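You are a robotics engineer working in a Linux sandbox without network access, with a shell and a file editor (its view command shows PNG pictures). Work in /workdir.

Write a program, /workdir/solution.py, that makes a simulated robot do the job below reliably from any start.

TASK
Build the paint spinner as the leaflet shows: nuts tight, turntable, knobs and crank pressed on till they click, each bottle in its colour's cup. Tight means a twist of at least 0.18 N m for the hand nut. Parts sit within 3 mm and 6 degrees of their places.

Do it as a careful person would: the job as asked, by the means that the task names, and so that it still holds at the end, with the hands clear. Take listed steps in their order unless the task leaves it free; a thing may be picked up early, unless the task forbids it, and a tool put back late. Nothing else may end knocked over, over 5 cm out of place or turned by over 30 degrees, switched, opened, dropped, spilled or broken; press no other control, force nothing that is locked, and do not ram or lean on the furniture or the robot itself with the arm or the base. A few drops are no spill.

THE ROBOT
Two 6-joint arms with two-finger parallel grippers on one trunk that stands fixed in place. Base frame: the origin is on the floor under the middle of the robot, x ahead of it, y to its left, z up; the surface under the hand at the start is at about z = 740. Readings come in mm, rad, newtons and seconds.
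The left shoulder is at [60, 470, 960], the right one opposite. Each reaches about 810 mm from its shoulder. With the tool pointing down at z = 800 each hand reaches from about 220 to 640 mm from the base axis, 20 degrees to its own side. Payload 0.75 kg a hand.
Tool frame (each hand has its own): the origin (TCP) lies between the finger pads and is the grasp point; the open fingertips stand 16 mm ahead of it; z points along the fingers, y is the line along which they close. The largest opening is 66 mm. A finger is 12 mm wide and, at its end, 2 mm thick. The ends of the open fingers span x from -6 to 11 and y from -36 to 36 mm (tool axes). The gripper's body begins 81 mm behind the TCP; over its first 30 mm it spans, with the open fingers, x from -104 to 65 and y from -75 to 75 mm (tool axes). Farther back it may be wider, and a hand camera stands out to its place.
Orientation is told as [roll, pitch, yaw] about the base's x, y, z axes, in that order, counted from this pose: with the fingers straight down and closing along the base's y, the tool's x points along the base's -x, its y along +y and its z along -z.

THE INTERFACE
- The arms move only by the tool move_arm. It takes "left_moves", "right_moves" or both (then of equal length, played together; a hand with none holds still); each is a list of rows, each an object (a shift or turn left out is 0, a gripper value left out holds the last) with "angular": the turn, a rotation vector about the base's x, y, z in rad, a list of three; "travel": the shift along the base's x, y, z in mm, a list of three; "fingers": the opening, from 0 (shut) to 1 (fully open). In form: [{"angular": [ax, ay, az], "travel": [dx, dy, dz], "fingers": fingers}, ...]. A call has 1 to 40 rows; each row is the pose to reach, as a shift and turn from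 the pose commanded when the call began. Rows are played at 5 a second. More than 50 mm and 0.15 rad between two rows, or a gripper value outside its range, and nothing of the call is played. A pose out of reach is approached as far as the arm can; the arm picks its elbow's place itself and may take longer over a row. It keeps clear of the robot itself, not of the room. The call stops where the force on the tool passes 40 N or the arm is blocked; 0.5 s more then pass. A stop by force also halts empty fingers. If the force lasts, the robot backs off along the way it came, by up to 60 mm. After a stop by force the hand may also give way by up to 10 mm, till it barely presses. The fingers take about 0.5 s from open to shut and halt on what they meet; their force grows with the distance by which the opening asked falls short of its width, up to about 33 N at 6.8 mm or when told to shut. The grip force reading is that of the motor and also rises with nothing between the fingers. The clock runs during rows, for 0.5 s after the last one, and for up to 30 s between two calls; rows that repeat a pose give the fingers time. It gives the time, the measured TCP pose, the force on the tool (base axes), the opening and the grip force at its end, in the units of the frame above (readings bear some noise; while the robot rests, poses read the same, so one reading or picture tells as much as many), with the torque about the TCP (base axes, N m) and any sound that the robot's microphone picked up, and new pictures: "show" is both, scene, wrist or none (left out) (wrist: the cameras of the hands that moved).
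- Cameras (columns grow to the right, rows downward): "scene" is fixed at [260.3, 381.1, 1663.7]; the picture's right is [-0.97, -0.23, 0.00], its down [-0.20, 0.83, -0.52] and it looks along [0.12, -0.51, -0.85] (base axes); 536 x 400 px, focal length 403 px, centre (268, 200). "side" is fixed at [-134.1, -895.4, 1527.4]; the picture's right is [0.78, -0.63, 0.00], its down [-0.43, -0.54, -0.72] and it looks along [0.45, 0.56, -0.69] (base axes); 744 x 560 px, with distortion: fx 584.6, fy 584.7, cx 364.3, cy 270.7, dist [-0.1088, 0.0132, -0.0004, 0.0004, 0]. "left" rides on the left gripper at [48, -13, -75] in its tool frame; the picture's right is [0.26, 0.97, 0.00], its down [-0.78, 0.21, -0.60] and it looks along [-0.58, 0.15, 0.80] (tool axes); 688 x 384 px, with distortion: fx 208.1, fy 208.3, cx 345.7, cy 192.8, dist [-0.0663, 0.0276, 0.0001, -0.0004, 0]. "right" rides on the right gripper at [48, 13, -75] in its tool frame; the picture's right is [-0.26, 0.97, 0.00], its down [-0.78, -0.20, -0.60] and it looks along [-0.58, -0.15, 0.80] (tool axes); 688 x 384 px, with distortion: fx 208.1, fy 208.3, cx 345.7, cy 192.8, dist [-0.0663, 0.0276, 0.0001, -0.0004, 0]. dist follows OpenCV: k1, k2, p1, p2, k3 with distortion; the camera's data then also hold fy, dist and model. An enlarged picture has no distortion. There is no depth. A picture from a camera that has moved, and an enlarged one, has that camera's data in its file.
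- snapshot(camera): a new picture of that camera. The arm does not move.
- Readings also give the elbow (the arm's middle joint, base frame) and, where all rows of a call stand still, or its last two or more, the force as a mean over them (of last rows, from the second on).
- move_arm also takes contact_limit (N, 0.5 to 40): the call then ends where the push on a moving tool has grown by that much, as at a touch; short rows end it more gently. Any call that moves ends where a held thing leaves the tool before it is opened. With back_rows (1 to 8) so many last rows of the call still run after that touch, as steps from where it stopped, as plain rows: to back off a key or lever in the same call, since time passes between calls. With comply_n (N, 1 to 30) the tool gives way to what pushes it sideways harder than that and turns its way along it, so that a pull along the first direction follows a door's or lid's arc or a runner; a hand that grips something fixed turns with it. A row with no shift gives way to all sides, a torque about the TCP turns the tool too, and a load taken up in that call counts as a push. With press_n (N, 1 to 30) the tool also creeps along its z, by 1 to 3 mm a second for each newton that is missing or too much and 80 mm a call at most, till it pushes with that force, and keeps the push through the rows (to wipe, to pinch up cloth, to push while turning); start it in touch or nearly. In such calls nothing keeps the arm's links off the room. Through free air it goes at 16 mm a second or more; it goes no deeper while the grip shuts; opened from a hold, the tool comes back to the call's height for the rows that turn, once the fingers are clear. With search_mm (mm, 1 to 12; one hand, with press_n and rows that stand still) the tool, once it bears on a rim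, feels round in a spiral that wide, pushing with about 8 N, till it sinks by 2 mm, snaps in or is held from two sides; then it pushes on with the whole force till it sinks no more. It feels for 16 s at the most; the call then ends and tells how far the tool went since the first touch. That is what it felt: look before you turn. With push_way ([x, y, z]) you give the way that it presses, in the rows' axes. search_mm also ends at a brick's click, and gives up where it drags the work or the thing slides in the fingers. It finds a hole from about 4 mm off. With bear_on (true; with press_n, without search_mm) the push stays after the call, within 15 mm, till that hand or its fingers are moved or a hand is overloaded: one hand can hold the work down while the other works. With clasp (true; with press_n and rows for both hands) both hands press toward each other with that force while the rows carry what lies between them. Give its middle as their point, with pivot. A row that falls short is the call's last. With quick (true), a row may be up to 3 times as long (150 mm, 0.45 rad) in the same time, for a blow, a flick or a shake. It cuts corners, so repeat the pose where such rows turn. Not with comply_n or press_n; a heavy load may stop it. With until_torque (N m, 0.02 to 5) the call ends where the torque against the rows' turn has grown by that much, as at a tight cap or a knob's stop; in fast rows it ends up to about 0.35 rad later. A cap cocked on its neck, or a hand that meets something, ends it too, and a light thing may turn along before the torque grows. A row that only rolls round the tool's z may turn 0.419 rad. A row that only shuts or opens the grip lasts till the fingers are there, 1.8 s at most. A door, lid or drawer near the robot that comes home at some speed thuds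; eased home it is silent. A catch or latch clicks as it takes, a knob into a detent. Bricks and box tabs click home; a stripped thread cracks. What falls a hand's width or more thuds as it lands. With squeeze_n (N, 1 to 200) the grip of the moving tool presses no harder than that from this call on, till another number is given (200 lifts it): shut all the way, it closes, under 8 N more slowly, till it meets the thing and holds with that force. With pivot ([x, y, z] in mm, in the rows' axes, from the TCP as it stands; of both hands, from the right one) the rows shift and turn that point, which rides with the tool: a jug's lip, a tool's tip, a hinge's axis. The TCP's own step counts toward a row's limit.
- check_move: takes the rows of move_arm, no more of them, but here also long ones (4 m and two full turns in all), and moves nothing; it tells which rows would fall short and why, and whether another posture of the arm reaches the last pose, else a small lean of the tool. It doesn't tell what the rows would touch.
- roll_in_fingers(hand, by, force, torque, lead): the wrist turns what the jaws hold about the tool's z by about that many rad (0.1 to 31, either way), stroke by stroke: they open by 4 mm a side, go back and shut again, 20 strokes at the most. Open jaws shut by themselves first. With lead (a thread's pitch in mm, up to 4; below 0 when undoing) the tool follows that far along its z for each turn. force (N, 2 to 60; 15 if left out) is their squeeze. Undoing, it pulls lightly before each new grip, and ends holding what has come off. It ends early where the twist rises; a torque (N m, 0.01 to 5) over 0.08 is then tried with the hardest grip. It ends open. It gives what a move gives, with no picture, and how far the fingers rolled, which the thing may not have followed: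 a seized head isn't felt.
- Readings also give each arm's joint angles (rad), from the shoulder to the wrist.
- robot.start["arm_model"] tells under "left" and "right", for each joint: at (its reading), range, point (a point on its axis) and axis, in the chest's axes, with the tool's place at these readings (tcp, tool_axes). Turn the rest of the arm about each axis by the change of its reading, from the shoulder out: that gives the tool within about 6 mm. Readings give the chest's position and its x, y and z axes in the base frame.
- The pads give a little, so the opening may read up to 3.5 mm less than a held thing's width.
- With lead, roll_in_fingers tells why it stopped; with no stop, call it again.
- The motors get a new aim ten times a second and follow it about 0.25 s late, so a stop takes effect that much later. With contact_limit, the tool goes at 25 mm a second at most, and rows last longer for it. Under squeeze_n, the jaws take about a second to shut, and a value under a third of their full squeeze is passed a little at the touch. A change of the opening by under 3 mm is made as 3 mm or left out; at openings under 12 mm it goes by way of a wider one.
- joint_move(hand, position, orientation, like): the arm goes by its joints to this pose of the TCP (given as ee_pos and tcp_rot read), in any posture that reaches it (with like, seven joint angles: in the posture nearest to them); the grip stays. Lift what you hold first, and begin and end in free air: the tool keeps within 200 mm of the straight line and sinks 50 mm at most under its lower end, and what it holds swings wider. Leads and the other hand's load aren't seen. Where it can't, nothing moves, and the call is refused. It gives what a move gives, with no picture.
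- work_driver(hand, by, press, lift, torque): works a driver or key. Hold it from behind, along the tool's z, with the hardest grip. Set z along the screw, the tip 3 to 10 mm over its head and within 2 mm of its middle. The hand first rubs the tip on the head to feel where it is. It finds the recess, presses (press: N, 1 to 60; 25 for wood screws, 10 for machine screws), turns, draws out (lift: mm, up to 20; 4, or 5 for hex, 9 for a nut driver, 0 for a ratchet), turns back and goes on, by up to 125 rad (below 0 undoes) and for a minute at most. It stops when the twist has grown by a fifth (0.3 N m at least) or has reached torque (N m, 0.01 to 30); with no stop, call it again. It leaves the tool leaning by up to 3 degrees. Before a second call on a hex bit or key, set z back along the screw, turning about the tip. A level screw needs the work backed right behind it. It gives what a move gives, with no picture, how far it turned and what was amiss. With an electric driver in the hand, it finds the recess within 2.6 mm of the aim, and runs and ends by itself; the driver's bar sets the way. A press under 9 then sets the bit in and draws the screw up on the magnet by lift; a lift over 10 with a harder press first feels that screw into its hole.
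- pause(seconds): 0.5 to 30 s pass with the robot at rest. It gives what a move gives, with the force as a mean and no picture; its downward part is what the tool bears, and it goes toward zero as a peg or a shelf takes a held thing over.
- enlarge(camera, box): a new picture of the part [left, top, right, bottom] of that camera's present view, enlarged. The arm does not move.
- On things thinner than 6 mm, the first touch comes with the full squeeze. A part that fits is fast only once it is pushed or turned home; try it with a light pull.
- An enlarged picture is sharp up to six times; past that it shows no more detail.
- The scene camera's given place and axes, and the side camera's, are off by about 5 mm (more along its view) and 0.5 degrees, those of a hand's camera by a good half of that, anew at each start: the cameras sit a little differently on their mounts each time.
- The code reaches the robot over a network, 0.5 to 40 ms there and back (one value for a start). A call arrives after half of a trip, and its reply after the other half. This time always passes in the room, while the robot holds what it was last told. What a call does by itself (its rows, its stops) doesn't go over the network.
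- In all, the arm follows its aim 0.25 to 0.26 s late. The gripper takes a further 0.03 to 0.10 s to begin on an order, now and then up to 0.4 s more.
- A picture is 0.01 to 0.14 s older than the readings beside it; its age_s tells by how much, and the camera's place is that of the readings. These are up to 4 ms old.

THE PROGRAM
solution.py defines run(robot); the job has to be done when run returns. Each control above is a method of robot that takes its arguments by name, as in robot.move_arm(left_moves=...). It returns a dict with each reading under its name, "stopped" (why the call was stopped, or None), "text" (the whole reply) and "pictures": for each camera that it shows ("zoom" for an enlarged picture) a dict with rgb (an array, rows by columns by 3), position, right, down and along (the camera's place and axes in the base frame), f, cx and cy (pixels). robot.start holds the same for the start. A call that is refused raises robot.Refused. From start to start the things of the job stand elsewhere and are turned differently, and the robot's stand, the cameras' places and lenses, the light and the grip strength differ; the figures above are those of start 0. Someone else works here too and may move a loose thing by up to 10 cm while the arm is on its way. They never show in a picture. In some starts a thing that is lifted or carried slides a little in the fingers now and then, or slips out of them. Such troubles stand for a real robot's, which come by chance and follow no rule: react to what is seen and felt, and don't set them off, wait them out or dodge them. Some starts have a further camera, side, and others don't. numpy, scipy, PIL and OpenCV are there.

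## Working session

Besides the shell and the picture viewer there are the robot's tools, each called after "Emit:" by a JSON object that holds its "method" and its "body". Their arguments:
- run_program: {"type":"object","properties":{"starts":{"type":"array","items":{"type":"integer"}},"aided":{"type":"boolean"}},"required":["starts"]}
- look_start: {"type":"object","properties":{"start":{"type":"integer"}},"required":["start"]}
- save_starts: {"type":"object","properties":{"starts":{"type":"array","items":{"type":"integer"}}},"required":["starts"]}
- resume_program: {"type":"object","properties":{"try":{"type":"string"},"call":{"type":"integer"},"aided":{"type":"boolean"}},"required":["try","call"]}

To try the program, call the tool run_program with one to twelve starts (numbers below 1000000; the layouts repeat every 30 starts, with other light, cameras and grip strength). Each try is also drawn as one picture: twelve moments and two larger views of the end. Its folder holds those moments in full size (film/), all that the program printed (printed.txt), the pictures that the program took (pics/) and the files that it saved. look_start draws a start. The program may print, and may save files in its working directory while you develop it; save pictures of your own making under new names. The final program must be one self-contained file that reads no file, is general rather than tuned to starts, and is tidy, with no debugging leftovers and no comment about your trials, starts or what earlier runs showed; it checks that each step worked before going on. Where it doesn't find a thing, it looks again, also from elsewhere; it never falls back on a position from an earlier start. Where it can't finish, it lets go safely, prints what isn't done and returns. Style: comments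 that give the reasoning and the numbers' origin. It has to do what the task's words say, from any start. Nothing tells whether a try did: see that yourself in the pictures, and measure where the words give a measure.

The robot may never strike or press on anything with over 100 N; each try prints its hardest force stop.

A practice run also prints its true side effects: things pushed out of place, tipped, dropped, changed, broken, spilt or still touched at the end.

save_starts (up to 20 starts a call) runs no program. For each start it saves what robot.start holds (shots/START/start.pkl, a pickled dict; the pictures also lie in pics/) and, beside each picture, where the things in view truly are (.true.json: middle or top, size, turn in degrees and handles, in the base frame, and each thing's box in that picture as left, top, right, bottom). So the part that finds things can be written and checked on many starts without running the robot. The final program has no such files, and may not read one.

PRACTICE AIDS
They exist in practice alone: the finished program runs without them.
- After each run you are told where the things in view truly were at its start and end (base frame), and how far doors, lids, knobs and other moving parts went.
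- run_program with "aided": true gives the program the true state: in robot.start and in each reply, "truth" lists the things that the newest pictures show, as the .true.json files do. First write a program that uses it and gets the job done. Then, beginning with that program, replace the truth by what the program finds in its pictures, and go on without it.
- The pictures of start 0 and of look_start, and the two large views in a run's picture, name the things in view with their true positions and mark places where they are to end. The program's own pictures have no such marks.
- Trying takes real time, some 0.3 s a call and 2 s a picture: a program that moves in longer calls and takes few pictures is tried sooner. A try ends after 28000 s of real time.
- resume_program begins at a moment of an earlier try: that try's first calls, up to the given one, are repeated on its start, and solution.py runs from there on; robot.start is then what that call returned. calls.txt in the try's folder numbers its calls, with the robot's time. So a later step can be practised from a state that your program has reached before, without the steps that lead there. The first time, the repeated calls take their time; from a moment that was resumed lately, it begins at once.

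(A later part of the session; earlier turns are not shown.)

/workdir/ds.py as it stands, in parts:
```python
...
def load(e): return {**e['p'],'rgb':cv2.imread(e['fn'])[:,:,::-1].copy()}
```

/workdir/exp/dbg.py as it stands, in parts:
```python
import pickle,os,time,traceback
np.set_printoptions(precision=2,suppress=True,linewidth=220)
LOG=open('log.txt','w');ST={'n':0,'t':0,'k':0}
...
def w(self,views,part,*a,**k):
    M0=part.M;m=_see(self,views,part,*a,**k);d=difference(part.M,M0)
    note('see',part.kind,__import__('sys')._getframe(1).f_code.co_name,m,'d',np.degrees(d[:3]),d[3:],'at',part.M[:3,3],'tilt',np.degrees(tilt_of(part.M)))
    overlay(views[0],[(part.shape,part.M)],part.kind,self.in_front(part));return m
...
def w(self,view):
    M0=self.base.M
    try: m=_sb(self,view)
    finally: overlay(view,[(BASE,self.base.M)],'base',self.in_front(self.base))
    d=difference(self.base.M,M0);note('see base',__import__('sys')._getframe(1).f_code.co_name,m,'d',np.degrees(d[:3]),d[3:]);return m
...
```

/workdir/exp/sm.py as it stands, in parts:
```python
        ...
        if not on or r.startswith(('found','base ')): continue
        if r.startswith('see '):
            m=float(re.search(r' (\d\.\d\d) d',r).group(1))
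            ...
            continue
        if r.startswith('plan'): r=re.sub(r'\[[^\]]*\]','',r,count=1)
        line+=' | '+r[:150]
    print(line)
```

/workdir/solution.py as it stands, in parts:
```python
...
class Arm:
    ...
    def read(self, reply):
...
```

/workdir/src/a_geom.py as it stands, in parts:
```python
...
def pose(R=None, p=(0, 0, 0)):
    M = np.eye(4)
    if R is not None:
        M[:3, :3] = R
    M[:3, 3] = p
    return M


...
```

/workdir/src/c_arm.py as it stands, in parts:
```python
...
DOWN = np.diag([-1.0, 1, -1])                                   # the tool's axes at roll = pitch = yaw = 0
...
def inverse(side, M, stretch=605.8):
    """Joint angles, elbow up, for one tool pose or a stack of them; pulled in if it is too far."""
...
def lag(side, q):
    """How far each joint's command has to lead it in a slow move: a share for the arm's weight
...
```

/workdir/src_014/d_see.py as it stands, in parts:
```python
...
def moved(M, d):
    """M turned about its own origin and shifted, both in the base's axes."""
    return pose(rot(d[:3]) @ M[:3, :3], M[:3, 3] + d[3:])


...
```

```bash
cd /workdir; awk 'NR%12==0' /tmp/mon.txt | head -30; sort -k2 -n /tmp/mon.txt | tail -1; python3 exp/sm.py 015_start0 | cut -c1-1500
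```

```text
nohup: failed to run command 'setsid': No such file or directory
== 015_start0
0@94 150s: | plan crank gear 0.08 right 0.03 0.00  None | over [-0.6 -0.1 32.1] [0.1 0. -0.0] | sunk 0.1 [-0.0 0.2] | seen on seat 0.86 [-0.01 0.49 -0.1] 0.11
1@139 239s: | plan double gear 0.22 right 0.06 0.00  None | over [-0.7 -0.0 29.7] [0.3 0.0 -0.3] | sunk -0.5 [0. 0.3] | seen on seat 0.97 [0.35 0.21 -0.43] 0.05
2@177 283s: | plan spindle 0.08 right 0.05 0.00  None {183 spindle take 0.02} | mishap isn't where it was {187 spindle inspect 0.05} | plan spindle 0.10 right 0.09 0.00  None | over [0.4 0.0 31.3] [-0.0 0.5 -0.0] | sunk 3.9 [0.9 0.3] | turned -0.1 | seen on seat 0.78 [-0.49 -0.32 -0.05] 0.14
3@235 356s: | plan spacer 0.09 right 0.02 0.00  None | over [0.9 -0.3 55.8] [-0.0 0.0 -0.2] | sunk 36.2 [0.9 0.7] | wiggled 32.6 [1.3 3.9 1.9] | sunk -1.5 | seen on seat 0.88 [-0.24 -0.06 0.6] 0.24
4@280 411s: | plan spacer 4.46 right 89.99 60.00  None | over [-0.7 -0.0 55.1] [-0.1 -0.0 0.1] | sunk 53.6 [1.5 1.0] | searched 37.3 | wiggled 31.3 [3.3 2.8 2.1] | sunk 31.4 | wiggled 30.4 [-8.2 0.9 3.1] | sunk 29.2 | wiggled 25.0 [-2.8 -1.4 1.9] | sunk 25.0 | wiggled 23.2 [-0.8 1.6 0.6] | sunk 23.2 | mishap won't go down | over [0.6 -0.0 57.1] [0.0 0.1 0.2] | sunk 0.4 [0.3 0.4] | seen on seat 0.66 [0.1 -0.1 0.86] 0.18
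5@352 516s: | plan bridge 0.11 right 0.06 0.00  None | over [-0.4 -0.1 31.4] [0.2 -0.1 -0.1] | sunk 20.9 [1.6 -0.1] | searched 4.9 | wiggled 0.6 [1.3 1.9 6.4] | sunk 1.5 | seen on seat 0.93 [-0.15 0.16 0.91] 0.36
6@393 577s: | plan nut 0.34 right 0.02 10.00  None | over [-0.2 1.9 17.5] [-0.2 0.0 0.4] | sunk 15.0 [0.5 2.2] | searched 6.4 | seen on seat 0.90 [-0.16 0.02 0.67] 0.08 | strokes right 0.0 [0. 0. 19.5] 9.8 5.2 | gripped [0.6 0.4 -0.8] 25.2 | stroke 4.6 0.0 24.7 [-2.3 0.2 -1.3] [-4.2 0.7 8.7] | gripped [-1.5 0.3 -1.8] 25.5 | stroke 9.2 0.0 25.5 [-0.0 0.0 -0.3] [0.4 1.1 0.1] | gripped [-0.7 0.0 0.7] 25.5 | stroke 13.8 -0.0 25.5 [-0.9 0.7 -1.8] [-0.8 2.8 3.7] | gripped [-2.2 0.2 -0.8] 25.0 | stroke 18.4 0.0 25.0 [1.0 -0.6 -0.7] [-3.7 -2.5 8.2] | gripped [-1.6 0.3 -0.6] 25.2 | stroke 23.0 0.0 25.2 [-0.0 0.1 -1.0] [-5.1 -2.6 1.6] | gripped [-0.9 0.4 0.3] 25.5 | stroke 27.6 0.0 25.5 [-0.5 0.3 -1.1] [0.2 -2.7 3.3] | gripped [-1.8 0.2 -1.5] 25.5 | stroke 32.2 0.0 25.2 [-0.0 0.3 -0.8] [-3.1 -1.4 -0.1] | gripped [-1.2 0.3 -0.0] 24.7 | stroke 36.8 0.0 24.7 [-0.4 0.5 -0.8] [-3.2 -2.7 2.9] | gripped [-5.0 -0.0 -0.7] 25.2 | stroke 37.8 -0.0 25.2 [2.0 2.6 -0.0] [1.8 0.5 0.] | gripped [-0.7 0.1 0.7] 24.7 | wrench 0.4 [0. 0.1 0.1 0.2 0.2 0.2 0.1 0.2 0.2 0.2 0.2 0.3 0.3 0.2 0.3 0.3 0.3 0.3 0.2 0.3 0.2 0.3 0.3 0.3 0.2 0.3 0.3 0.2 0.2 0.3 0.3 0.2 0.3 0.2 0.3 | gripped [-1.1 0.5 -0.9] 24.7 | wrench 0.2 [0. 0.1 0.2 0.0 0.1 0.1 0.2 0.1 0.2 0.3 0.2 0.2 0.3 0.2 0.3 0.3]
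7@591 937s: | plan nut 1.06 right 0.02 20.00  None | over [-1.1 -0.4 17.5] [-0.0 0.3 0.1] | sunk 6.1 [0.5 -0.4] | seen on seat 0.99 [0.05 -0.39 -0.39] 0.07 | strokes right 20.0 [4.2 0. 23.7] 3.6 2.5 | gripped [-0.9 0.7 -1.3] 25.0 | stroke 1.1 0.1 25.0 [-0.1 0.3 -0.4] [-7.3 -1. 2.3] | gripped [0.0 0.7 -2.0] 25.0 | stroke 2.2 0.0 24.7 [-0.1 -1.1 -0.4] [-7.1 -2.3 2.9] | gripped [0.9 0.6 -1.4] 25.2 | stroke 3.4 0.1 24.7 [-0.7 -1.6 -0.0] [-4.5 -2.7 0.7] | gripped [-0.8 0.5 -2.6] 25.2 | stroke 4.5 0.1 25.2 [0. 0.2 0.0] [-4.3 -1.8 -0.7] | gripped [-2.6 0.5 -2.4] 25.2 | stroke 5.6 0.1 25.2 [1.0 1.3 -0.4] [-7.1 -2.4 0.5] | gripped [-0.9 0.5 -2.0] 25.5 | stroke 6.8 0.0 25.5 [0.1 -0.0 -0.3] [-6.7 -2.9 3.] | gripped [-5.6 0.5 -5.5] 25.5 | stroke 7.9 0.1 25.5 [2.1 4.3 -0.3] [-3.2 1. 0.2] | gripped [1.9 0.9 -0.1] 25.2 | stroke 9.0 0.1 25.0 [-1.5 -2.8 -0.4] [-8.4 -4.7 2.5] | gripped [-0.8 0.7 -0.6] 25.0 | stroke 10.2 0.0 25.0 [-0.0 -0.2 -0.6] [-7.2 -4.3 1.8] | gripped [-1.6 0.6 -1.7] 25.0 | stroke 11.3 0.1 25.0 [0.2 0.5 -0.2] [-3.7 -1.5 -0.5] | gripped [-0.0 0.4 -0.6] 25.2 | stroke 12.4 0.0 25.2 [-0.7 -0.4 -0.0] [-1.7 -3. -1.6] | gripped [-0.0 0.5 -0.8] 25.2 | stroke 13.6 0.1 25.2 [-0.5 -0.4 0.0] [-1.7 -1.9 -2.7] | gripped [-0.2 0.6 -1.6] 25.5 | stroke 14.7 0.0 25.5 [-0.3 -0.4 -0.4] [-6. -2.3 0.9] | gripped [-1.1 0.5 -2.2] 25.5 | stroke 15.8 0.1 25.5 [-0.0 0.1 -0.3] [-6.3 -2.6 1.1] | gripped [1.5 1.1 2.1] 25.0 | stroke 17.0 0.0 25.0 [-1.2 -2.2 -0.5] [-6.7 -3.4 0.3] | gripped [-1.4 0.8 -1.7]
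8@1019 1648s: | plan guard 2.54 left 0.16 9.50  [440. 18. 746.] {1047 guard inspect 0.18} | plan guard 0.01 right 0.03 9.50  None | over [-0.4 0.1 27.0] [-0.0 0.0 -0.2] | sunk -1.2 [0.8 0.1] | seen on seat 0.96 [0.84 0.62 -0.39] 0.06
9@1077 1747s: | plan turntable 0.38 right 0.12 10.00  None | over [-0.3 -0.1 13.4] [-0.1 -0.0 0.0] | sunk 1.4 [1.3 0.4] <1108 heard: snap> | pressed [1.5 0.4 32.0] 1 | seen on seat 0.92 [0.31 0.75 0.35] 0.46
10@1122 1799s: | plan dish 0.69 right 0.02 45.00  None | over [0.6 -0.7 10.8] [0.2 -0.3 0.0] | sunk -0.5 | seen on seat 0.91 [-0.23 -0.1 1.83] 0.32
11@1163 1867s: | plan knob 3.77 right 13.42 30.00  [329.99 -70. 746.] | plan knob 0.23 right 0.04 0.00  None {1209 turntable see_host 0.00} | over [0.0 0.6 19.0] [0.0 0.0 0.0] | sunk 15.5 [1.5 -0.2] | searched 2.0 <1223 heard: snap> | pressed [4.9 2.9 25.5] 2 | seen on seat 0.98 [1.11 -0.88 1.59] 0.08
12@1235 1966s: | plan crank 1.78 right 0.05 30.00  None | over [-2.0 -0.7 9.5] [0.0 0.2 0.0] | sunk 7.6 [1.4 -0.1] | searched -0.6 <1267 heard: snap> | pressed [2.8 0.2 27.6] 3 | seen on seat 0.83 [0.21 0.86 -0.55] 0.14
13@1279 2024s: | ends (np.float64(27.4), np.float32(0.972152)) | plan grip 2.34 right 89.31 40.00  None | ends (np.float64(27.4), np.float32(1.322634)) | ends (np.float64(27.4), np.float32(1.690554)) | ends (np.float64(27.4), np.float32(1.776739)) | over [-0.6 -0.4 15.4] [0.0 0. -0.2] | sunk 3.0 [1.5 0.6] <1315 heard: snap> | pressed [-2.2 0.3 31.2] 4 | seen on seat 0.77 [-0.74 1.14 2.38] 0.19
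14@1324 2085s: | plan blue bottle 0.17 right 0.14 0.00  None {1350 blue bottle check_load 0.56} | over [-0.4 -0.4 22.1] [0.1 0.0 -0.5] | sunk -0.1 [0.8 0.6] | seen on seat 0.73 [0.58 0.38 0.65] 0.21
15@1363 2137s: | plan yellow bottle 0.36 right 0.14 10.00  None | over [-0.3 0.6 19.6] [-0.0 -0.0 0.0] | sunk 0.4 [0.2 0.3] | seen on seat 0.71 [0.01 -0.07 0.64] 0.14
16@1406 2206s: | plan red bottle 9.10 right 89.99 80.00  [392. -598.5 757.9] | plan red bottle 3.10 right 90.00 40.00  None | over [-1.4 -0.7 20.3] [-0.2 0.1 0.1] | sunk 13.6 [3.2 2.4] | wiggled 12.8 [-1.3 -1.4 5.1] | sunk 12.1 | wiggled 8.9 [-1.3 -1.6 4.8] | sunk 8.3 | wiggled 7.5 [0.0 0.2 1.] | sunk 6.3 | wiggled 5.8 [-0.0 0.2 1.2] | sunk 4.5 | wiggled 5.5 [0.5 -0.0 0.5] | sunk 2.8 {1482 red bottle on_seat 0.49} | seen on seat 0.49 [-2.19 -3.54 3.43] 4.25 | seen on seat 0.66 [-14.31 -4.35 34.41] 16.78 | mishap isn't on its seat | plan red bottle 0.31 right 17.94 10.00  None | mishap wasn't between the fingers | plan red bottle 0.43 right 15.05 10.00  None | mishap wasn't between the fingers {1518 red bottle inspect 0.43} | plan red bottle 3.60 right 90.02 40.00  None {1549 red bottle check_load 0.55} | over [-2.4 -1.4 19.7] [-0.1 0.1 -0.2] | sunk 16.5 [4.3 2.4] | searched 4.1 | wiggled -1.7 [-0.4 2.1 5.0] | sunk -1.2 | seen on seat 0.64 [-0.33 -4.98 11.12] 0.71 | seen on seat 0.69 [-0.62 0.29 0.84] 0.26
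```

View /workdir/runs/015_start0/film.png

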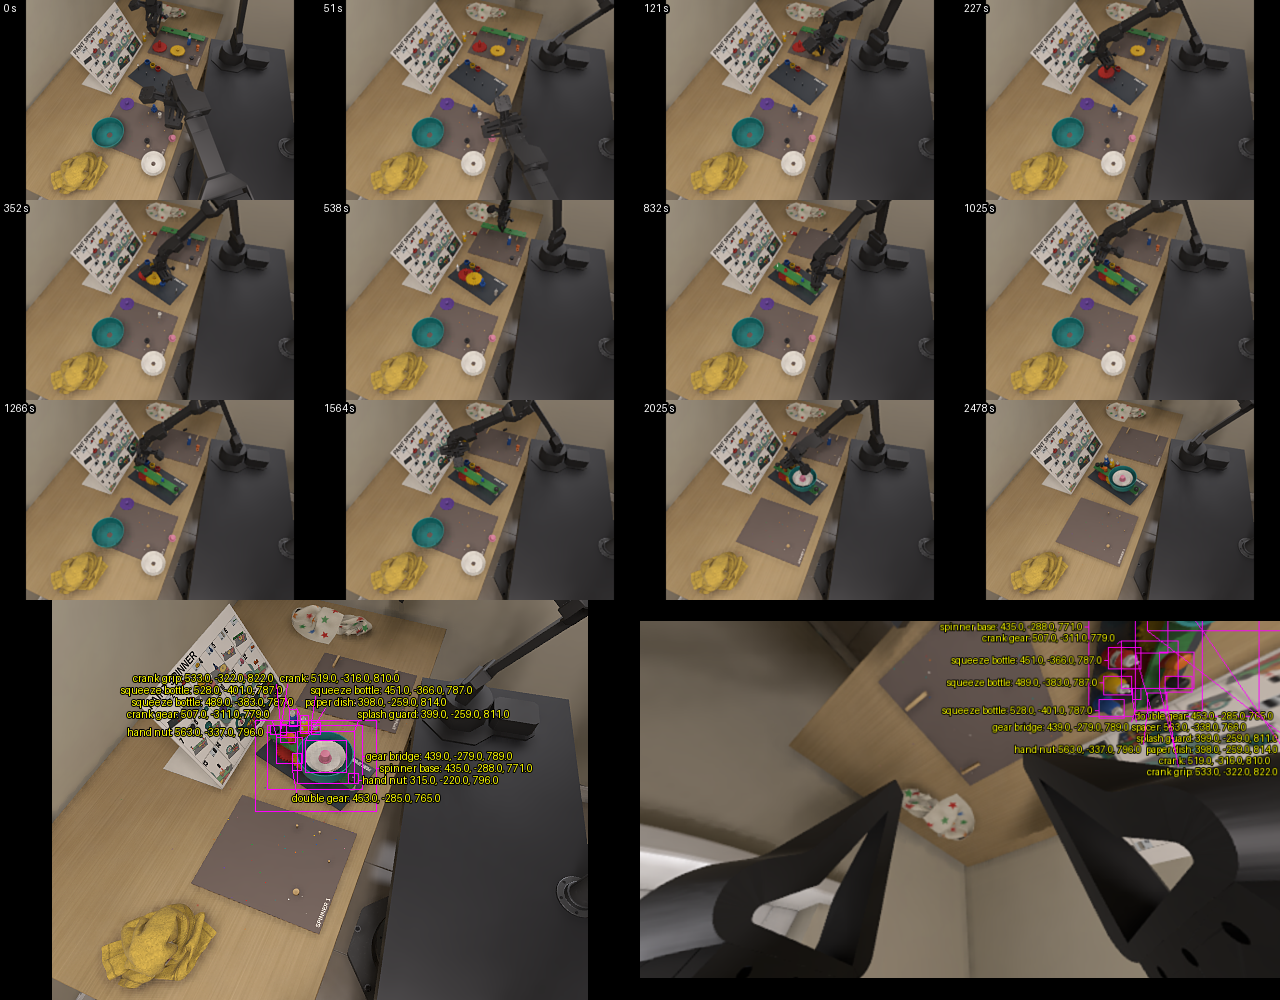

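```bash
cd /workdir && ls -l --time-style=full-iso solution.py runs/015_start0/ck_{0,6,8,16}.pkl runs/015_start*/log.txt | cut -c30-; python3 - <<'E'
s=open('/workdir/exp/sm.py').read()
s=s.replace("        if r.startswith('plan')","""        if r.startswith('gripped'): continue
        if r.startswith('stroke '): line=re.sub(r' S[\\d.]+$','',line)+' S'+r.split()[1];continue
        if r.startswith('wrench'): w=l.replace(']','').split();line+=' W%s:%s'%(w[4],w[-1]);continue
        if r.startswith('ends'): line+=' E'+':'.join('%.1f'%float(x) for x in re.findall(r'\\(([\\d.]+)\\)',l));continue
        if r.startswith('over'): r=re.sub(r'\\] \\[.*',']',r)
        if r.startswith(('wiggled','pressed')): r=re.sub(r' \\[.*\\]','',r)
        if r.startswith('plan')""")
s=s.replace("        if r.startswith('see '):","""        if r.startswith('seen on seat'):
            v=[float(x) for x in re.findall(r'-?[\\d.]+',r)]
            if v[0]>0.6 and max(map(abs,v[1:]))<1.6: line+=' ok';continue
        if r.startswith('see '):""")
s=s.replace("line+=' | '+r[:150]","line+=' | '+(n+' ' if r.startswith(('mishap','seen')) else '')+r[:150]")
open('/workdir/exp/sm.py','w').write(s)
E
sed -i 's/linewidth=220/linewidth=2200/' exp/dbg.py; for s in 23 6 14; do python3 exp/sm.py 015_start$s | cut -c1-1800; done
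```

```text
347 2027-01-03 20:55:48.296931054 +0000 runs/015_start0/ck_0.pkl
344 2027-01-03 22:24:58.793156729 +0000 runs/015_start0/ck_16.pkl
460 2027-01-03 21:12:17.540972779 +0000 runs/015_start0/ck_6.pkl
291 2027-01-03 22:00:25.313094581 +0000 runs/015_start0/ck_8.pkl
658 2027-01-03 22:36:46.937186598 +0000 runs/015_start0/log.txt
895 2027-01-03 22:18:10.873139524 +0000 runs/015_start11/log.txt
978 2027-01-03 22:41:37.339335696 +0000 runs/015_start14/log.txt
707 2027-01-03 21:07:13.840959970 +0000 runs/015_start23/log.txt
962 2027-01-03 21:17:23.436985681 +0000 runs/015_start6/log.txt
462 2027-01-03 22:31:59.123336624 +0000 runs/015_start7/log.txt
807 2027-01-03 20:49:19.223266234 +0000 solution.py
== 015_start23
0@94 147s: | plan crank gear 0.85 right 0.14 30.00  None | over [-1.0 -0.6 28.3] | sunk 9.1 [1.1 0.5] | wiggled 8.4 | sunk 0.8 ok
1@137 238s: | plan double gear 0.89 right 0.09 20.00  None | over [-0.1 0.5 29.8] | sunk 26.5 [1.4 1.3] | searched 0.3 ok
2@169 281s: | plan spindle 1.80 left 0.21 40.00  None {193 spindle check_load 0.58} | over [1.0 3.6 29.8] | sunk 28.8 [2.5 -2.6] | searched 2.2 ok
3@204 349s: | plan spacer 0.50 left 0.03 20.00  None | over [-0.0 -0.3 60.2] | sunk 1.0 [-0.0 -0.0] ok
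4@243 397s: | plan spacer 3.86 right 0.03 50.00  None | over [0.4 -0.5 56.3] | sunk 53.7 [2.1 -0.2] | searched -0.8 ok
5@274 470s: | plan bridge 1.62 right 0.11 20.00  None | 287 mishap sits badly in the hand | 289 mishap sits badly in the hand | Traceback (most recent call last):
== 015_start6
0@94 148s: | plan crank gear 0.42 right 0.05 20.00  None | over [-0.6 0.1 30.5] | sunk 0.3 [0.8 -0.0] ok
1@132 228s: | plan double gear 0.40 right 0.02 10.00  None {151 crank gear meshing 0.58} | over [-0.3 0.5 31.2] | sunk 6.4 [0.7 0.1] | turned 6.6 | turned 0.0 ok
2@170 278s: | plan spindle 0.08 right 0.19 0.00  None | over [0.5 0.4 34.6] | sunk 16.1 [0.9 0.2] | turned 14.9 | turned 17.7 | turned 1.3 ok
3@215 338s: | plan spacer 8.01 right 99.55 70.00  [334.05 31.95 755.] | plan spacer 2.03 right 90.10 40.00  None | over [-0.0 -0.7 59.1] | sunk 54.7 [1.2 0.2] | searched 38.9 | wiggled 37.1 | sunk 37.1 | wiggled 32.7 | sunk 31.9 | wiggled 30.2 | sunk 28.7 | wiggled 25.4 | sunk 27.0 | 283 mishap won't go down | over [0.1 0.2 58.1] | sunk 55.5 [0.4 0.5] | searched 0.0 | 300 seen on seat 0.94 [-0.87 0.8 1.88] 0.69
4@300 480s: | plan spacer 2.10 right 0.03 40.00  None | over [0.2 -0.4 56.0] | sunk 55.9 [0.7 0.0] | searched 47.1 | wiggled 47.0 | sunk 49.7 | wiggled 47.1 | sunk 49.0 | wiggled 37.8 | sunk 46.0 | wiggled 33.5 | sunk 37.7 | 349 mishap won't go down | over [-0.1 0.3 60.3] | sunk 56.0 [3.2 0.4] | searched 55.5 | searched 38.6 | wiggled 34.6 | sunk 38.4 | wiggled 41.6 | sunk 40.0 | wiggled 36.9 | sunk 41.1 | 378 mishap won't go down {380 spacer check_load 0.51} | Traceback (most recent call last):
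== 015_start14
0@94 148s: | plan crank gear 0.08 right 0.05 0.00  None | over [0.6 0.1 33.8] | sunk 2.1 [0.3 0.3] ok
1@133 229s: | plan double gear 0.21 right 0.01 0.00  None | 147 mishap stopped in row 2 (right hand): the held thing left the tool; the commanded pose is now the measured one {151 double gear inspect 0.27} | plan double gear 0.21 right 0.03 0.00  None {167 base see_host 0.56} | over [0.2 0.3 33.4] | sunk 0.5 [-0.4 0.8] ok
2@183 290s: | plan spindle 0.50 right 0.16 20.00  None | over [-0.1 0.3 30.5] | sunk 29.4 [2.0 1.2] | searched 0.8 ok
3@220 360s: | plan spacer 10.03 left 89.92 110.00  [348. 16.9 749.] | plan spacer 2.50 right 90.12 40.00  None | over [-0.2 -0.2 58.3] | sunk 55.3 [1.1 2.1] | searched 38.9 | wiggled 38.6 | sunk 38.5 | wiggled 37.1 | sunk 37.8 | wiggled 30.1 | sunk 31.9 | wiggled 35.8 | sunk 35.8 | 286 mishap won't go down | over [-0.4 0.4 55.7] | sunk -0.1 [-0.3 0.1] ok
4@314 527s: | plan spacer 0.20 right 0.07 10.00  None | over [0.1 0.2 58.3] | sunk 0.7 [0.1 0.3] ok
5@352 576s: | plan bridge 0.36 right 0.06 0.00  None | over [0.4 0.2 37.4] | sunk 20.2 [1.2 -0.4] | searched 1.7 | 389 seen on seat 0.79 [-3.04 -1.57 1.69] 0.51 ok
6@393 649s: | plan nut 2.24 right 0.01 40.00  None | over [0.3 -0.3 19.3] | sunk 14.4 [1.9 1.] | searched 5.6 ok | strokes right 30.0 [-5.1 0. 20.8] 3.4 1.4 {435 base see_host 0.56} {438 base tighten 0.57} S10.1 W0.40:0.03 S16.3 W0.40:0.06 S26.3 W0.40:0.03 S26.7 W0.40:0.07 S36.8 W0.33:0.36
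7@770 1279s: | plan nut 0.81 right 0.01 20.00  None | over [-0.3 -0.2 18.3] | sunk 18.3 [0.9 0.1] | searched 12.9 | searched 12.1 | wiggled 13.0 | sunk 13.0 | searched 3.1 | 807 seen on seat 0.83 [10. 10.86 -6.24] 0.30 {811 nut on_seat 0.16} | 811 seen on seat 0.16 [-0.01 0.01 -0.] 0.14 | 811 mishap isn't on its seat | plan nut 0.03 right 0.03 0.00  None | over [0.8 -0.5 19.5] | sunk 5.5 [-0.9 -0.0] ok | strokes right 0.0 [0. 0. 19.5] 10.7 6.1 S37.9 W0.39:0.37
8@969 1699s: | plan guard 1.78 left 0.15 40.93  None | over [-0.0 0.1 29.2] | sunk 15.3 [0.3 -0.9] | searched -1.8 | 1006 seen on seat 0.82 [6.1 -2.98 2.94] 11.32 | 1010 seen on seat 0.64 [5.73 -2.42 4.16] 14.70 | 1010 mishap isn't on its seat | plan guard 0.02 right 15.10 9.50  None | over [-0.4 -0.0 26.7] | sunk 8.5 [0.8 1.0] | searched 2.8 | wiggled 7.3 | sunk 11.4 | searched 1.4 | 1049 seen on seat 0.85 [1.54 1.2 8.69] 4.70 | 1053 seen on seat 0.89 [0.94 4.67 6.02] 4.51 | 1053 mishap isn't on its seat | plan guard 0.01 right 4.50 9.50  None | over [-1.4 0.5 27.5] | sunk 5.3 [2.4 1.8] | searched -0.4 | 1091 seen on seat 0.84 [3.56 0.52 7.27] 4.94 | 1095 seen on seat 0.88 [2.61 3.75 5.68] 4.83 | 1095 mishap isn't on its seat | plan guard 0.01 right 4.77 9.50  None | over [-0.5 -0.3 26.2] | sunk 5.3 [0.4 1.9] | searched 0.4 | 1125 seen on seat 0.86 [1.14 1.19 7.09] 4.68 | 1129 seen on seat 0.88 [0.09 4.08 5.23] 4.51 | 1129 mishap isn't on its seat | plan guard 0.01 right 4.54 9.50  None {1141 guard check_load 0.54} | over [-0.3 0.6 27.7] | sunk 4.4 [0.4 1.5] | searched 0.9 | 1158 seen on seat 0.80 [0.88 -0.88 9.71] 7.16 | 1162 seen on seat 0.89 [0.19 2.95 4.88] 4.53 | 1162 mishap isn't on its seat | plan guard 0.01 right 4.51 9.50  None | over [-0.4 0.4 27.7] | sunk 5.2 [0.7 1.4] | searched 3.6 | wiggled 5.9 | sunk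 4.1 | searched 1.2 | 1197 seen on seat 0.80 [-3.18 1.58 8.92] 4.61 | 1201 seen on seat 0.88 [-3.29 4.43 5.] 4.52 | 1201 mishap isn't on its seat | Traceback (most recent call last):
9@1201 2076s: | plan turntable 3.71 left 0.23 30.00  [352. -72. 740.] | plan turntable 0.28 right 0.09 0.00  None | 1245 mishap lost sight of the base | 1249 mishap lost sight of the base | plan turntable 0.44 right 14.17 10.00  None | 1277 mishap lost sight of the base | 1283 mishap lost sight of the base | plan turntable 0.44 right 13.92 10.00  None | 1315 mishap lost sight of the base | 1322 mishap lost sight of the base | Traceback (most recent call last):
10@1334 2291s: | Traceback (most recent call last):
11@1334 2291s: | Traceback (most recent call last):
12@1334 2291s: | plan crank 0.68 right 0.06 10.00  None | over [-0.0 -0.5 12.5] | sunk -0.1 [0.6 -0.3] <1365 heard: snap> | pressed 1 ok
13@1377 2345s: E27.4:0.9 | plan grip 3.27 right 89.41 50.00  None E | 1400 mishap lost sight of the base E | 1406 mishap lost sight of the base E E27.4:1.2 | plan grip 0.32 right 0.60 0.00  None E27.4:0.9 E27.4:0.9 E27.4:0.9 | over [0.1 -0.3 17.1] | sunk 2.5 [0.9 0.3] <1447 heard: snap> | pressed 2 ok
14@1458 2453s: | plan red bottle 0.15 right 0.22 0.00  None | over [-0.2 0.1 21.4] | sunk 0.6 [0.2 0.1] | 1500 seen on seat 0.60 [0.45 -0.1 0.82] 0.01
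15@1500 2520s: | plan yellow bottle 0.98 right 0.15 30.00  None {1515 yellow bottle check_load 0.43} {1524 yellow bottle check_load 0.55} | over [0.7 -0.0 21.2] | sunk 0.2 [-0.4 -0.1] ok
16@1536 2568s: | plan blue bottle 0.02 right 0.15 0.00  None {1554 base see_host 0.53} | over [0.1 0.3 22.4] | sunk 0.3 [0.1 -0.3] ok
```

```bash
cd /workdir && for s in 7 11; do python3 exp/sm.py 015_start$s | cut -c1-1800; done; grep -h -A1 "^# .* wrench" runs/015_start*/log.txt | grep -v "^--\|^[0-9]" | cut -c1-260
```

```text
== 015_start7
0@94 144s: | plan crank gear 0.06 right 0.04 0.00  None | over [0.1 -0.0 31.9] | sunk 1.4 [0.4 0.4] ok
1@130 223s: | plan double gear 0.22 right 0.06 0.00  None | over [-0.1 0.3 34.3] | sunk 28.0 [1.0 0.2] | searched 7.3 | turned 19.3 | turned 35.2 | searched 15.9 | turned 43.7 | 177 mishap won't go down | over [0.0 0.4 30.1] | sunk 0.1 [0.0 0.9] ok
2@199 328s: | plan spindle 0.45 right 0.19 20.00  None | over [0.4 0.0 34.3] | sunk 8.5 [0.4 0.6] | turned 8.6 | turned 9.0 | turned 2.0 | 254 seen on seat 0.74 [0.1 -0.39 1.99] 0.11
3@254 424s: | plan spacer 0.25 right 0.08 10.00  None | over [0.1 0.1 57.1] | sunk 53.8 [0.5 0.6] | searched 38.5 | wiggled 40.0 | sunk 40.0 | wiggled 32.1 | sunk 35.0 | wiggled 31.5 | sunk 31.7 | wiggled 34.7 | sunk 33.6 | 294 mishap won't go down | over [-0.1 0.1 60.8] | sunk 36.0 [1.1 0.8] | wiggled 36.0 | sunk 35.9 | wiggled 31.5 | sunk -2.0 | 326 seen on seat 0.90 [-2.35 0.03 -0.54] 0.12
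4@326 528s: | plan spacer 0.18 right 0.10 0.00  None | over [-0.0 -0.5 58.1] | sunk 0.1 [0.8 -0.1] | 360 seen on seat 0.90 [-0.34 0.15 1.6] 0.27
5@360 569s: | plan bridge 0.07 right 18.92 0.00  None | over [0.5 0.3 30.7] | sunk 2.4 [0.9 -0.1] | wiggled 2.5 | sunk 2.2 | wiggled 3.0 | sunk 2.1 | wiggled 2.2 | sunk 2.2 | wiggled 1.4 | sunk 1.7 | 413 seen on seat 0.92 [1.08 -0.11 2.23] 0.50
6@413 644s: | plan nut 0.75 right 0.04 10.00  None | over [-0.2 0.5 19.8] | sunk 19.4 [0.8 2.0] | searched 10.7 | wiggled 11.0 | sunk 14.7 | searched 10.4 | wiggled 10.2 | sunk 15.4 | searched 10.2 | 459 mishap won't go down | 461 mishap sits badly in the hand | plan nut 0.43 right 0.04 10.00  None | over [2.0 1.3 24.8] | sunk 8.0 [-0.4 -0.8] ok | strokes right 10.0 [-2.1 0. 24.3] 3.5 0.7 S39.3 W0.40:0.37 W0.40:0.29 W0.18:0.39
7@742 1202s: | plan nut 0.66 right 0.00 20.00  None | over [0.6 0.0 17.4] | sunk 6.8 [0.7 -0.4] ok | strokes right 0.0 [0. 0. 19.5] 10.4 5.8 S26.1 W0.40:0.07 S37.4 W0.40:0.34 W0.41:0.35 W0.05:0.34
8@979 1592s: | plan guard 1.74 left 4.41 40.93  None | 995 mishap sits badly in the hand | over [0.0 0.2 24.9] | sunk 1.6 [0.7 -1.8] ok
9@1020 1654s: | plan turntable 3.18 left 0.18 20.00  [338. -56. 740.] | plan turntable 0.25 right 0.09 0.00  None {1068 spindle see_host 0.40} | over [0.3 -0.7 13.0] | sunk 5.7 [1.8 0.9] | wiggled 7.4 | sunk 5.7 | wiggled 6.2 | sunk 5.5 | wiggled 10.2 | sunk 5.3 | wiggled 5.9 <1093 heard: snap> | sunk 4.1 | pressed 1 | 1106 seen on seat 0.93 [2.14 0.9 4.48] 0.67 | 1110 seen on seat 0.95 [2.56 0.68 0.69] 0.25
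10@1110 1791s: | plan dish 0.74 left 0.03 45.00  None | 1126 mishap sits badly in the hand | 1128 mishap sits badly in the hand | Traceback (most recent call last):
11@1142 1843s: | plan knob 0.55 right 0.05 20.00  None | over [0.6 0.5 22.0] | sunk 19.1 [1.3 0.8] | searched 3.3 <1180 heard: snap> | pressed 2 | 1191 seen on seat 0.98 [-1.66 -2.1 2.3] 0.07 | 1195 seen on seat 0.97 [0.98 -1.19 2.29] 0.08
12@1195 1922s: | plan crank 0.39 right 0.03 10.00  None | over [-0.4 0.3 10.4] | sunk -0.0 [1.6 0.7] <1223 heard: snap> | pressed 3 ok
13@1235 1969s: E0.0:0.9 | plan grip 4.59 right 90.73 60.00  None E E E | over [-0.5 -0.0 19.1] | sunk 13.0 [1.3 0.4] | searched 2.8 <1271 heard: snap> | pressed 4 | 1281 seen on seat 0.64 [1.23 -0.8 2.39] 0.42
14@1281 2036s: | plan red bottle 0.67 right 0.18 20.00  None | over [-0.0 -0.1 20.8] | sunk 1.5 [1.7 0.8] {1314 red bottle on_seat 0.57} | 1314 seen on seat 0.57 [3.64 5.09 13.84] 2.63 | 1318 seen on seat 0.74 [-0.31 0.92 5.9] 0.33 | 1318 mishap isn't on its seat | plan red bottle 0.10 right 0.06 10.00  None | over [0.2 0.7 22.4] | sunk -0.1 [0.6 -1.0] ok
15@1352 2129s: | plan yellow bottle 1.10 right 0.19 30.00  None | over [-0.1 0.1 22.4] | sunk 3.2 [1.0 0.5] | wiggled 3.3 | sunk 2.4 | 1393 seen on seat 0.87 [1.22 -0.11 2.91] 0.16
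16@1393 2189s: | plan blue bottle 0.03 right 0.24 0.00  None | over [-0.1 0.1 19.5] | sunk 0.8 [1.0 0.3] | 1425 seen on seat 0.70 [0.39 0.6 1.93] 0.26
== 015_start11
0@144 238s: | plan crank gear 0.08 right 0.05 0.00  None | over [0.5 0.0 30.2] | sunk 0.5 [-0.2 0.2] ok
1@177 315s: | plan double gear 0.39 right 0.03 10.00  None | over [0.2 0.8 32.7] | sunk 28.5 [0.1 0.9] | searched 1.3 ok
2@212 354s: | plan spindle 5.55 right 90.07 60.00  None {234 double gear meshing 0.48} {237 spindle check_load 0.59} | over [0.0 -0.4 31.0] | sunk 30.0 [1.4 0.3] | searched 2.5 | turned 10.0 | turned 17.7 | turned 27.4 | searched 1.0 | 254 seen on seat 0.64 [-0.25 0.2 2.72] 0.51
3@254 441s: | plan spacer 0.17 right 0.13 0.00  None | over [-0.0 0.3 56.9] | sunk 2.1 [-0.3 0.1] | 292 seen on seat 0.89 [-0.82 -0.53 2.68] 0.30
4@292 491s: | plan spacer 0.31 right 0.01 10.00  None | over [-0.5 -0.0 56.8] | sunk 2.2 [0.1 -0.1] | 325 seen on seat 0.93 [-0.52 -0.45 1.73] 0.63
5@325 532s: | plan bridge 0.48 right 0.07 0.00  None | 341 mishap stopped in row 4 (right hand): the held thing left the tool; the commanded pose is now the measured one | plan bridge 0.51 right 0.08 0.00  None | over [-0.3 -0.4 31.9] | sunk 3.9 [-0.0 -0.0] | wiggled 4.0 | sunk 2.0 | wiggled 2.0 | sunk 1.6 | 383 seen on seat 0.89 [-0.69 -0.6 1.86] 0.44
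6@383 631s: | plan nut 0.48 right 0.06 10.00  None | over [0.1 -1.1 21.0] | sunk 9.5 [-0.1 -0.1] | wiggled 6.8 | sunk 6.0 ok | strokes right 0.0 [0. 0. 24.5] 6.3 3.8 S38.2 W0.39:0.36
7@606 1030s: | plan nut 0.42 right 0.01 20.00  None | 616 mishap blocked the fingers | plan nut 0.89 right 0.01 20.00  None | 626 mishap blocked the fingers | plan nut 3.24 right 0.00 40.00  None | over [0.3 0.5 16.8] | sunk 15.3 [0.3 -0.2] | searched 7.1 ok | strokes right 0.0 [0. 0. 19.5] 6.2 1.6 S38.7 W0.40:0.28 W0.13:0.37
8@805 1408s: | Traceback (most recent call last):
9@810 1424s: | plan turntable 0.36 right 0.12 10.00  None | over [0.1 0.2 13.3] | sunk 0.7 [0.9 0.0] <838 heard: snap> | pressed 1 ok
10@852 1482s: | plan dish 3.48 left 0.01 45.00  [514. -120. 746.] | plan dish 0.52 right 0.05 45.00  None | over [2.1 0.5 12.4] | sunk -0.6 ok
11@916 1584s: | plan knob 0.24 right 0.11 0.00  None {938 turntable see_host 0.21} | over [0.0 -0.0 21.0] | sunk 18.9 [1.5 -0.2] | searched 4.2 <949 heard: snap> | pressed 2 | 962 seen on seat 0.97 [-2.39 0.8 2.72] 0.03 ok
12@966 1652s: | plan crank 1.81 right 0.05 10.00  None | over [0.1 0.0 12.4] | sunk 6.1 [1.7 -0.1] | wiggled 6.8 | sunk -1.4 <1008 heard: snap> | pressed 3 ok
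13@1020 1722s: E27.4:0.9 | plan grip 0.39 right 0.69 10.00  None E27.4:1.4 E27.4:1.0 E27.4:1.0 | over [0.3 0.6 16.1] | sunk 4.6 [0.3 0.4] <1051 heard: snap> | pressed 4 | 1062 seen on seat 0.84 [0.83 -0.02 2.47] 0.50
14@1062 1773s: | plan red bottle 0.19 right 0.23 10.00  None | over [-0.0 0.0 23.5] | sunk 2.9 [-1.0 -0.1] | wiggled 2.8 | sunk 2.6 | wiggled 3.6 | sunk 2.5 | wiggled 2.7 | sunk 2.5 | wiggled 2.7 | sunk 2.7 | wiggled 2.8 | sunk 2.4 | 1125 seen on seat 0.60 [0.15 -0.16 1.68] 0.43
15@1125 1870s: | plan yellow bottle 0.02 right 0.17 0.00  None {1151 yellow bottle check_load 0.50} | over [0.4 0.3 19.1] | sunk 0.5 [0.8 -0.0] {1159 yellow bottle on_seat 0.47} | 1159 seen on seat 0.47 [0.19 0.13 1.56] 0.17
16@1159 1918s: | plan blue bottle 0.03 right 0.17 0.00  None {1181 blue bottle check_load 0.58} | over [-0.0 0.1 22.8] | sunk 2.8 [0.2 0.3] | wiggled 2.8 | sunk 0.7 {1195 blue bottle on_seat 0.59} | 1195 seen on seat 0.59 [-6.52 1.71 11.43] 16.76 {1199 blue bottle on_seat 0.59} | 1199 seen on seat 0.59 [2.35 -0.38 13.34] 23.15 | 1199 mishap isn't on its seat | plan blue bottle 0.45 right 23.08 20.00  None {1213 blue bottle check_load 0.53} | over [0.1 0.1 22.5] | sunk 1.3 [0.5 1.0] | 1232 seen on seat 0.77 [2.52 -3.28 12.68] 3.82 ok
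# 564 910s wrench 0.41 [0.   0.14 0.19 0.2  0.22 0.22 0.11 0.23 0.24 0.24 0.23 0.31 0.3  0.29 0.32 0.31 0.31 0.32 0.21 0.35 0.29 0.35 0.3  0.35 0.27 0.32 0.33 0.27 0.25 0.31 0.32 0.21 0.36 0.28 0.3 ]
# 587 934s wrench 0.25 [0.   0.18 0.2  0.09 0.13 0.19 0.2  0.15 0.29 0.31 0.23 0.29 0.35 0.26 0.31 0.36]
# 1001 1629s wrench 0.41 [0.   0.1  0.18 0.24 0.19 0.09 0.24 0.24 0.25 0.22 0.22 0.27 0.21 0.23 0.26 0.31 0.28 0.25 0.29 0.26 0.28 0.26 0.27 0.28 0.3  0.31 0.2  0.36]
# 1015 1645s wrench 0.09 [0.   0.36 0.16 0.33 0.17 0.34 0.36]
# 602 1027s wrench 0.39 [0.   0.2  0.18 0.21 0.19 0.23 0.16 0.22 0.22 0.21 0.25 0.27 0.26 0.28 0.27 0.26 0.23 0.29 0.32 0.3  0.29 0.3  0.28 0.33 0.27 0.33 0.32 0.26 0.3  0.32 0.36]
# 780 1383s wrench 0.40 [0.   0.18 0.22 0.21 0.23 0.22 0.22 0.11 0.09 0.19 0.16 0.23 0.19 0.22 0.25 0.28 0.27 0.24 0.28 0.25 0.31 0.29 0.31 0.29 0.3  0.31 0.28]
# 801 1405s wrench 0.13 [0.   0.25 0.31 0.27 0.27 0.33 0.3  0.35 0.29 0.3  0.31 0.33 0.32 0.37]
# 508 849s wrench 0.40 [ 0.    0.02  0.05  0.05  0.03  0.03  0.04  0.02 -0.   -0.   -0.02  0.06  0.06  0.01  0.03]
# 570 950s wrench 0.40 [ 0.    0.04  0.04 -0.02  0.03  0.02  0.02 -0.    0.05  0.04  0.07  0.03  0.03  0.01  0.06]
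# 648 1088s wrench 0.40 [ 0.    0.01  0.03 -0.    0.04 -0.    0.05 -0.01 -0.01  0.01  0.01  0.02  0.03  0.01  0.03]
# 682 1130s wrench 0.40 [ 0.    0.06  0.04  0.04  0.05 -0.01  0.    0.03  0.03  0.06  0.04  0.04  0.06  0.05  0.07]
# 766 1275s wrench 0.33 [0.   0.17 0.17 0.19 0.19 0.25 0.22 0.21 0.19 0.22 0.24 0.25 0.25 0.35 0.23 0.2  0.33 0.23 0.29 0.3  0.23 0.36 0.36]
# 965 1695s wrench 0.39 [0.   0.14 0.17 0.2  0.18 0.19 0.24 0.24 0.22 0.25 0.27 0.21 0.25 0.22 0.29 0.24 0.31 0.27 0.28 0.31 0.3  0.3  0.31 0.32 0.3  0.3  0.32 0.33 0.29 0.33 0.37]
# 679 1139s wrench 0.40 [0.   0.14 0.15 0.15 0.19 0.17 0.19 0.21 0.2  0.28 0.25 0.18 0.28 0.25 0.23 0.23 0.31 0.23 0.33 0.22 0.25 0.33 0.22 0.29 0.33 0.23 0.37]
# 712 1172s wrench 0.40 [0.   0.17 0.25 0.25 0.25 0.25 0.18 0.21 0.29 0.26 0.25 0.23 0.16 0.11 0.16 0.2  0.19 0.26 0.26 0.25 0.24 0.25 0.24 0.29 0.27 0.29]
# 738 1198s wrench 0.18 [0.   0.38 0.27 0.32 0.29 0.23 0.34 0.25 0.38 0.19 0.34 0.31 0.24 0.24 0.39 0.26 0.31 0.39]
# 857 1423s wrench 0.40 [0.   0.06 0.04 0.03 0.05 0.02 0.03 0.04 0.06 0.06 0.04 0.06 0.01 0.06 0.07]
# 924 1537s wrench 0.40 [0.   0.12 0.15 0.15 0.2  0.19 0.21 0.21 0.25 0.21 0.18 0.29 0.25 0.28 0.23 0.28 0.25 0.28 0.28 0.27 0.37 0.26 0.31 0.29 0.31 0.33 0.27 0.31 0.31 0.34]
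# 964 1576s wrench 0.41 [0.   0.24 0.3  0.31 0.28 0.3  0.23 0.29 0.28 0.23 0.25 0.24 0.23 0.24 0.23 0.21 0.13 0.13 0.17 0.2  0.24 0.26 0.25 0.3  0.29 0.29 0.29 0.31 0.35 0.3  0.35]
# 975 1589s wrench 0.05 [0.   0.21 0.32 0.34]
```

```bash
cd /workdir
cat > exp/a1.py <<'E'
import glob,pickle,sys
src=''.join(open('/workdir/'+f).read() for f in open('/workdir/src/ORDER').read().split());exec(src)
np.set_printoptions(precision=0,suppress=True,linewidth=200)
for d in sorted(glob.glob('/workdir/runs/015_start*'))[:4]:
    L=pickle.load(open(d+'/log.pkl','rb'));C=None;h='right';print(d)
    for i,(n,k,o) in enumerate(L):
        if n!='move_arm' or h+'_moves' not in k: continue
        M=pose(Rotation.from_euler('xyz',o[h+'_tcp_rot']).as_matrix()@DOWN,o[h+'_ee_pos']);q=inverse(h,M)
        r=k[h+'_moves'][-1]
        if o['stopped']: C=M;why=o['stopped'].split(':')[1][:22];i0=i;res=[];F=o[h+'_force']
        elif C is not None:
            C=moved(C,np.r_[r['angular'],r['travel']])
            rows=k[h+'_moves']
            if len(rows)>3 and rows[-1]==rows[-3]:
                w,f=lag(h,q);b=inverse(h,C)-q-w-np.sign(q-ql)*f;b[abs(q-ql)<0.004]=np.nan;res.append(b*1000)
                if len(res)==8: print(i0,why,np.array(F),'first',res[0][[1,2,4]],'later',np.nanmedian(res[3:],0)[[1,2,4]],'weight',w[[1,2,4]]*1000,'fr',f[[1,2,4]]*1000)
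        ql=q
E
python3 exp/a1.py 2>/dev/null
```

```text
/workdir/runs/015_start0
305  it sank and bears aga [-1. -0.  4.] first [12. nan  4.] later [11.  2.  6.] weight [-22.  -6.  -3.] fr [18.  7.  4.]
381  it sank and bears aga [-2. -1.  2.] first [nan 24. nan] later [ 25.  22. -40.] weight [-18.  -6.  -0.] fr [17.  7.  4.]
424  it sank and bears aga [-1. -0.  8.] first [11. 14. -5.] later [ -4.  31. -37.] weight [-17.  -6.  -1.] fr [16.  7.  4.]
522  the torque grew by th [2. 0. 0.] first [13.  8. -1.] later [  8.  14. -16.] weight [-30.  -6.  -2.] fr [22.  7.  4.]
966  the torque grew by th [3. 0. 5.] first [23.  2.  8.] later [27.  0.  2.] weight [-28.  -6.  -1.] fr [21.  7.  4.]
1218  it sank and bears aga [-3. -1.  9.] first [13.  5.  5.] later [  0.  38. -34.] weight [-21.  -6.  -3.] fr [18.  7.  4.]
1263  it sank and bears aga [-3. -1.  6.] first [15.  7.  8.] later [ -6.  42. -39.] weight [-23.  -6.  -1.] fr [19.  7.  4.]
/workdir/runs/015_start11
239  it sank and bears aga [-2.  1.  3.] first [ 0. nan -6.] later [-1.  6. -5.] weight [-19.  -6.   0.] fr [17.  7.  4.]
340  the held thing left t [-1.  0.  0.] first [10.  3.  6.] later [  4.  14. -22.] weight [-19.  -6.  -1.] fr [17.  7.  4.]
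564  the torque grew by th [ 4.  1. -0.] first [10.  9. -2.] later [ 83.  26. -98.] weight [-9. -6.  1.] fr [13.  7.  4.]
649  it sank and bears aga [0. 2. 5.] first [ 5.  6. -4.] later [  3.  22. -29.] weight [-13.  -6.  -1.] fr [14.  7.  4.]
746  the torque grew by th [-0. -2. -0.] first [5. 7. 0.] later [8. 8. 0.] weight [-28.  -6.  -2.] fr [21.  7.  4.]
945  it sank and bears aga [-3.  0.  8.] first [ 7. 13. -5.] later [  6.  15. -46.] weight [-15.  -6.  -1.] fr [15.  7.  4.]
/workdir/runs/015_start14
146  the held thing left t [-1.  1.  1.] first [11.  8.  3.] later [10.  3.  4.] weight [-26.  -6.  -1.] fr [20.  7.  4.]
272  it sank and bears aga [-4. -4.  3.] first [nan nan nan] later [26. -1. -2.] weight [-29.  -6.  -3.] fr [21.  7.  4.]
385  it sank and bears aga [-2. -2.  6.] first [  8.  24. -10.] later [-13.  86. -73.] weight [-29.  -6.  -3.] fr [21.  7.  4.]
427  it sank and bears aga [2. 0. 6.] first [13. 21. -2.] later [17. 17. -5.] weight [-30.  -6.  -2.] fr [22.  7.  4.]
486  the torque grew by th [-2. -2. -3.] first [  8.  31. -13.] later [  7.  29. -17.] weight [-30.  -6.  -2.] fr [22.  7.  4.]
548  the torque grew by th [-5. -3. -3.] first [ 9. 21.  1.] later [  7.  21. -11.] weight [-30.  -6.  -2.] fr [22.  7.  4.]
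658  the torque grew by th [-5. -5. -2.] first [ 9. 18.  4.] later [ 7. 29. -8.] weight [-30.  -6.  -2.] fr [22.  7.  4.]
734  the torque grew by th [-6. -5. -1.] first [  4.  31. -13.] later [ 32.  28. -78.] weight [-13.  -6.   0.] fr [14.  7.  4.]
803  it sank and bears aga [-2. -2.  4.] first [11. 15. -2.] later [  7.  23. -25.] weight [-23.  -6.  -1.] fr [19.  7.  4.]
927  the torque grew by th [-1. -1. -0.] first [16.  5.  6.] later [ 7. 22. -8.] weight [-27.  -6.  -1.] fr [20.  7.  4.]
1045  it sank and bears aga [-2. -3.  4.] first [13. 23. -8.] later [17. 12. -2.] weight [-28.  -6.  -1.] fr [21.  7.  4.]
1087  it sank and bears aga [-3. -3.  4.] first [ 9. 26. -8.] later [16. 15. -6.] weight [-27.  -6.  -1.] fr [21.  7.  4.]
1121  it sank and bears aga [-2. -3.  5.] first [15. 12.  4.] later [20.  1.  5.] weight [-28.  -6.  -1.] fr [21.  7.  4.]
/workdir/runs/015_start23
```

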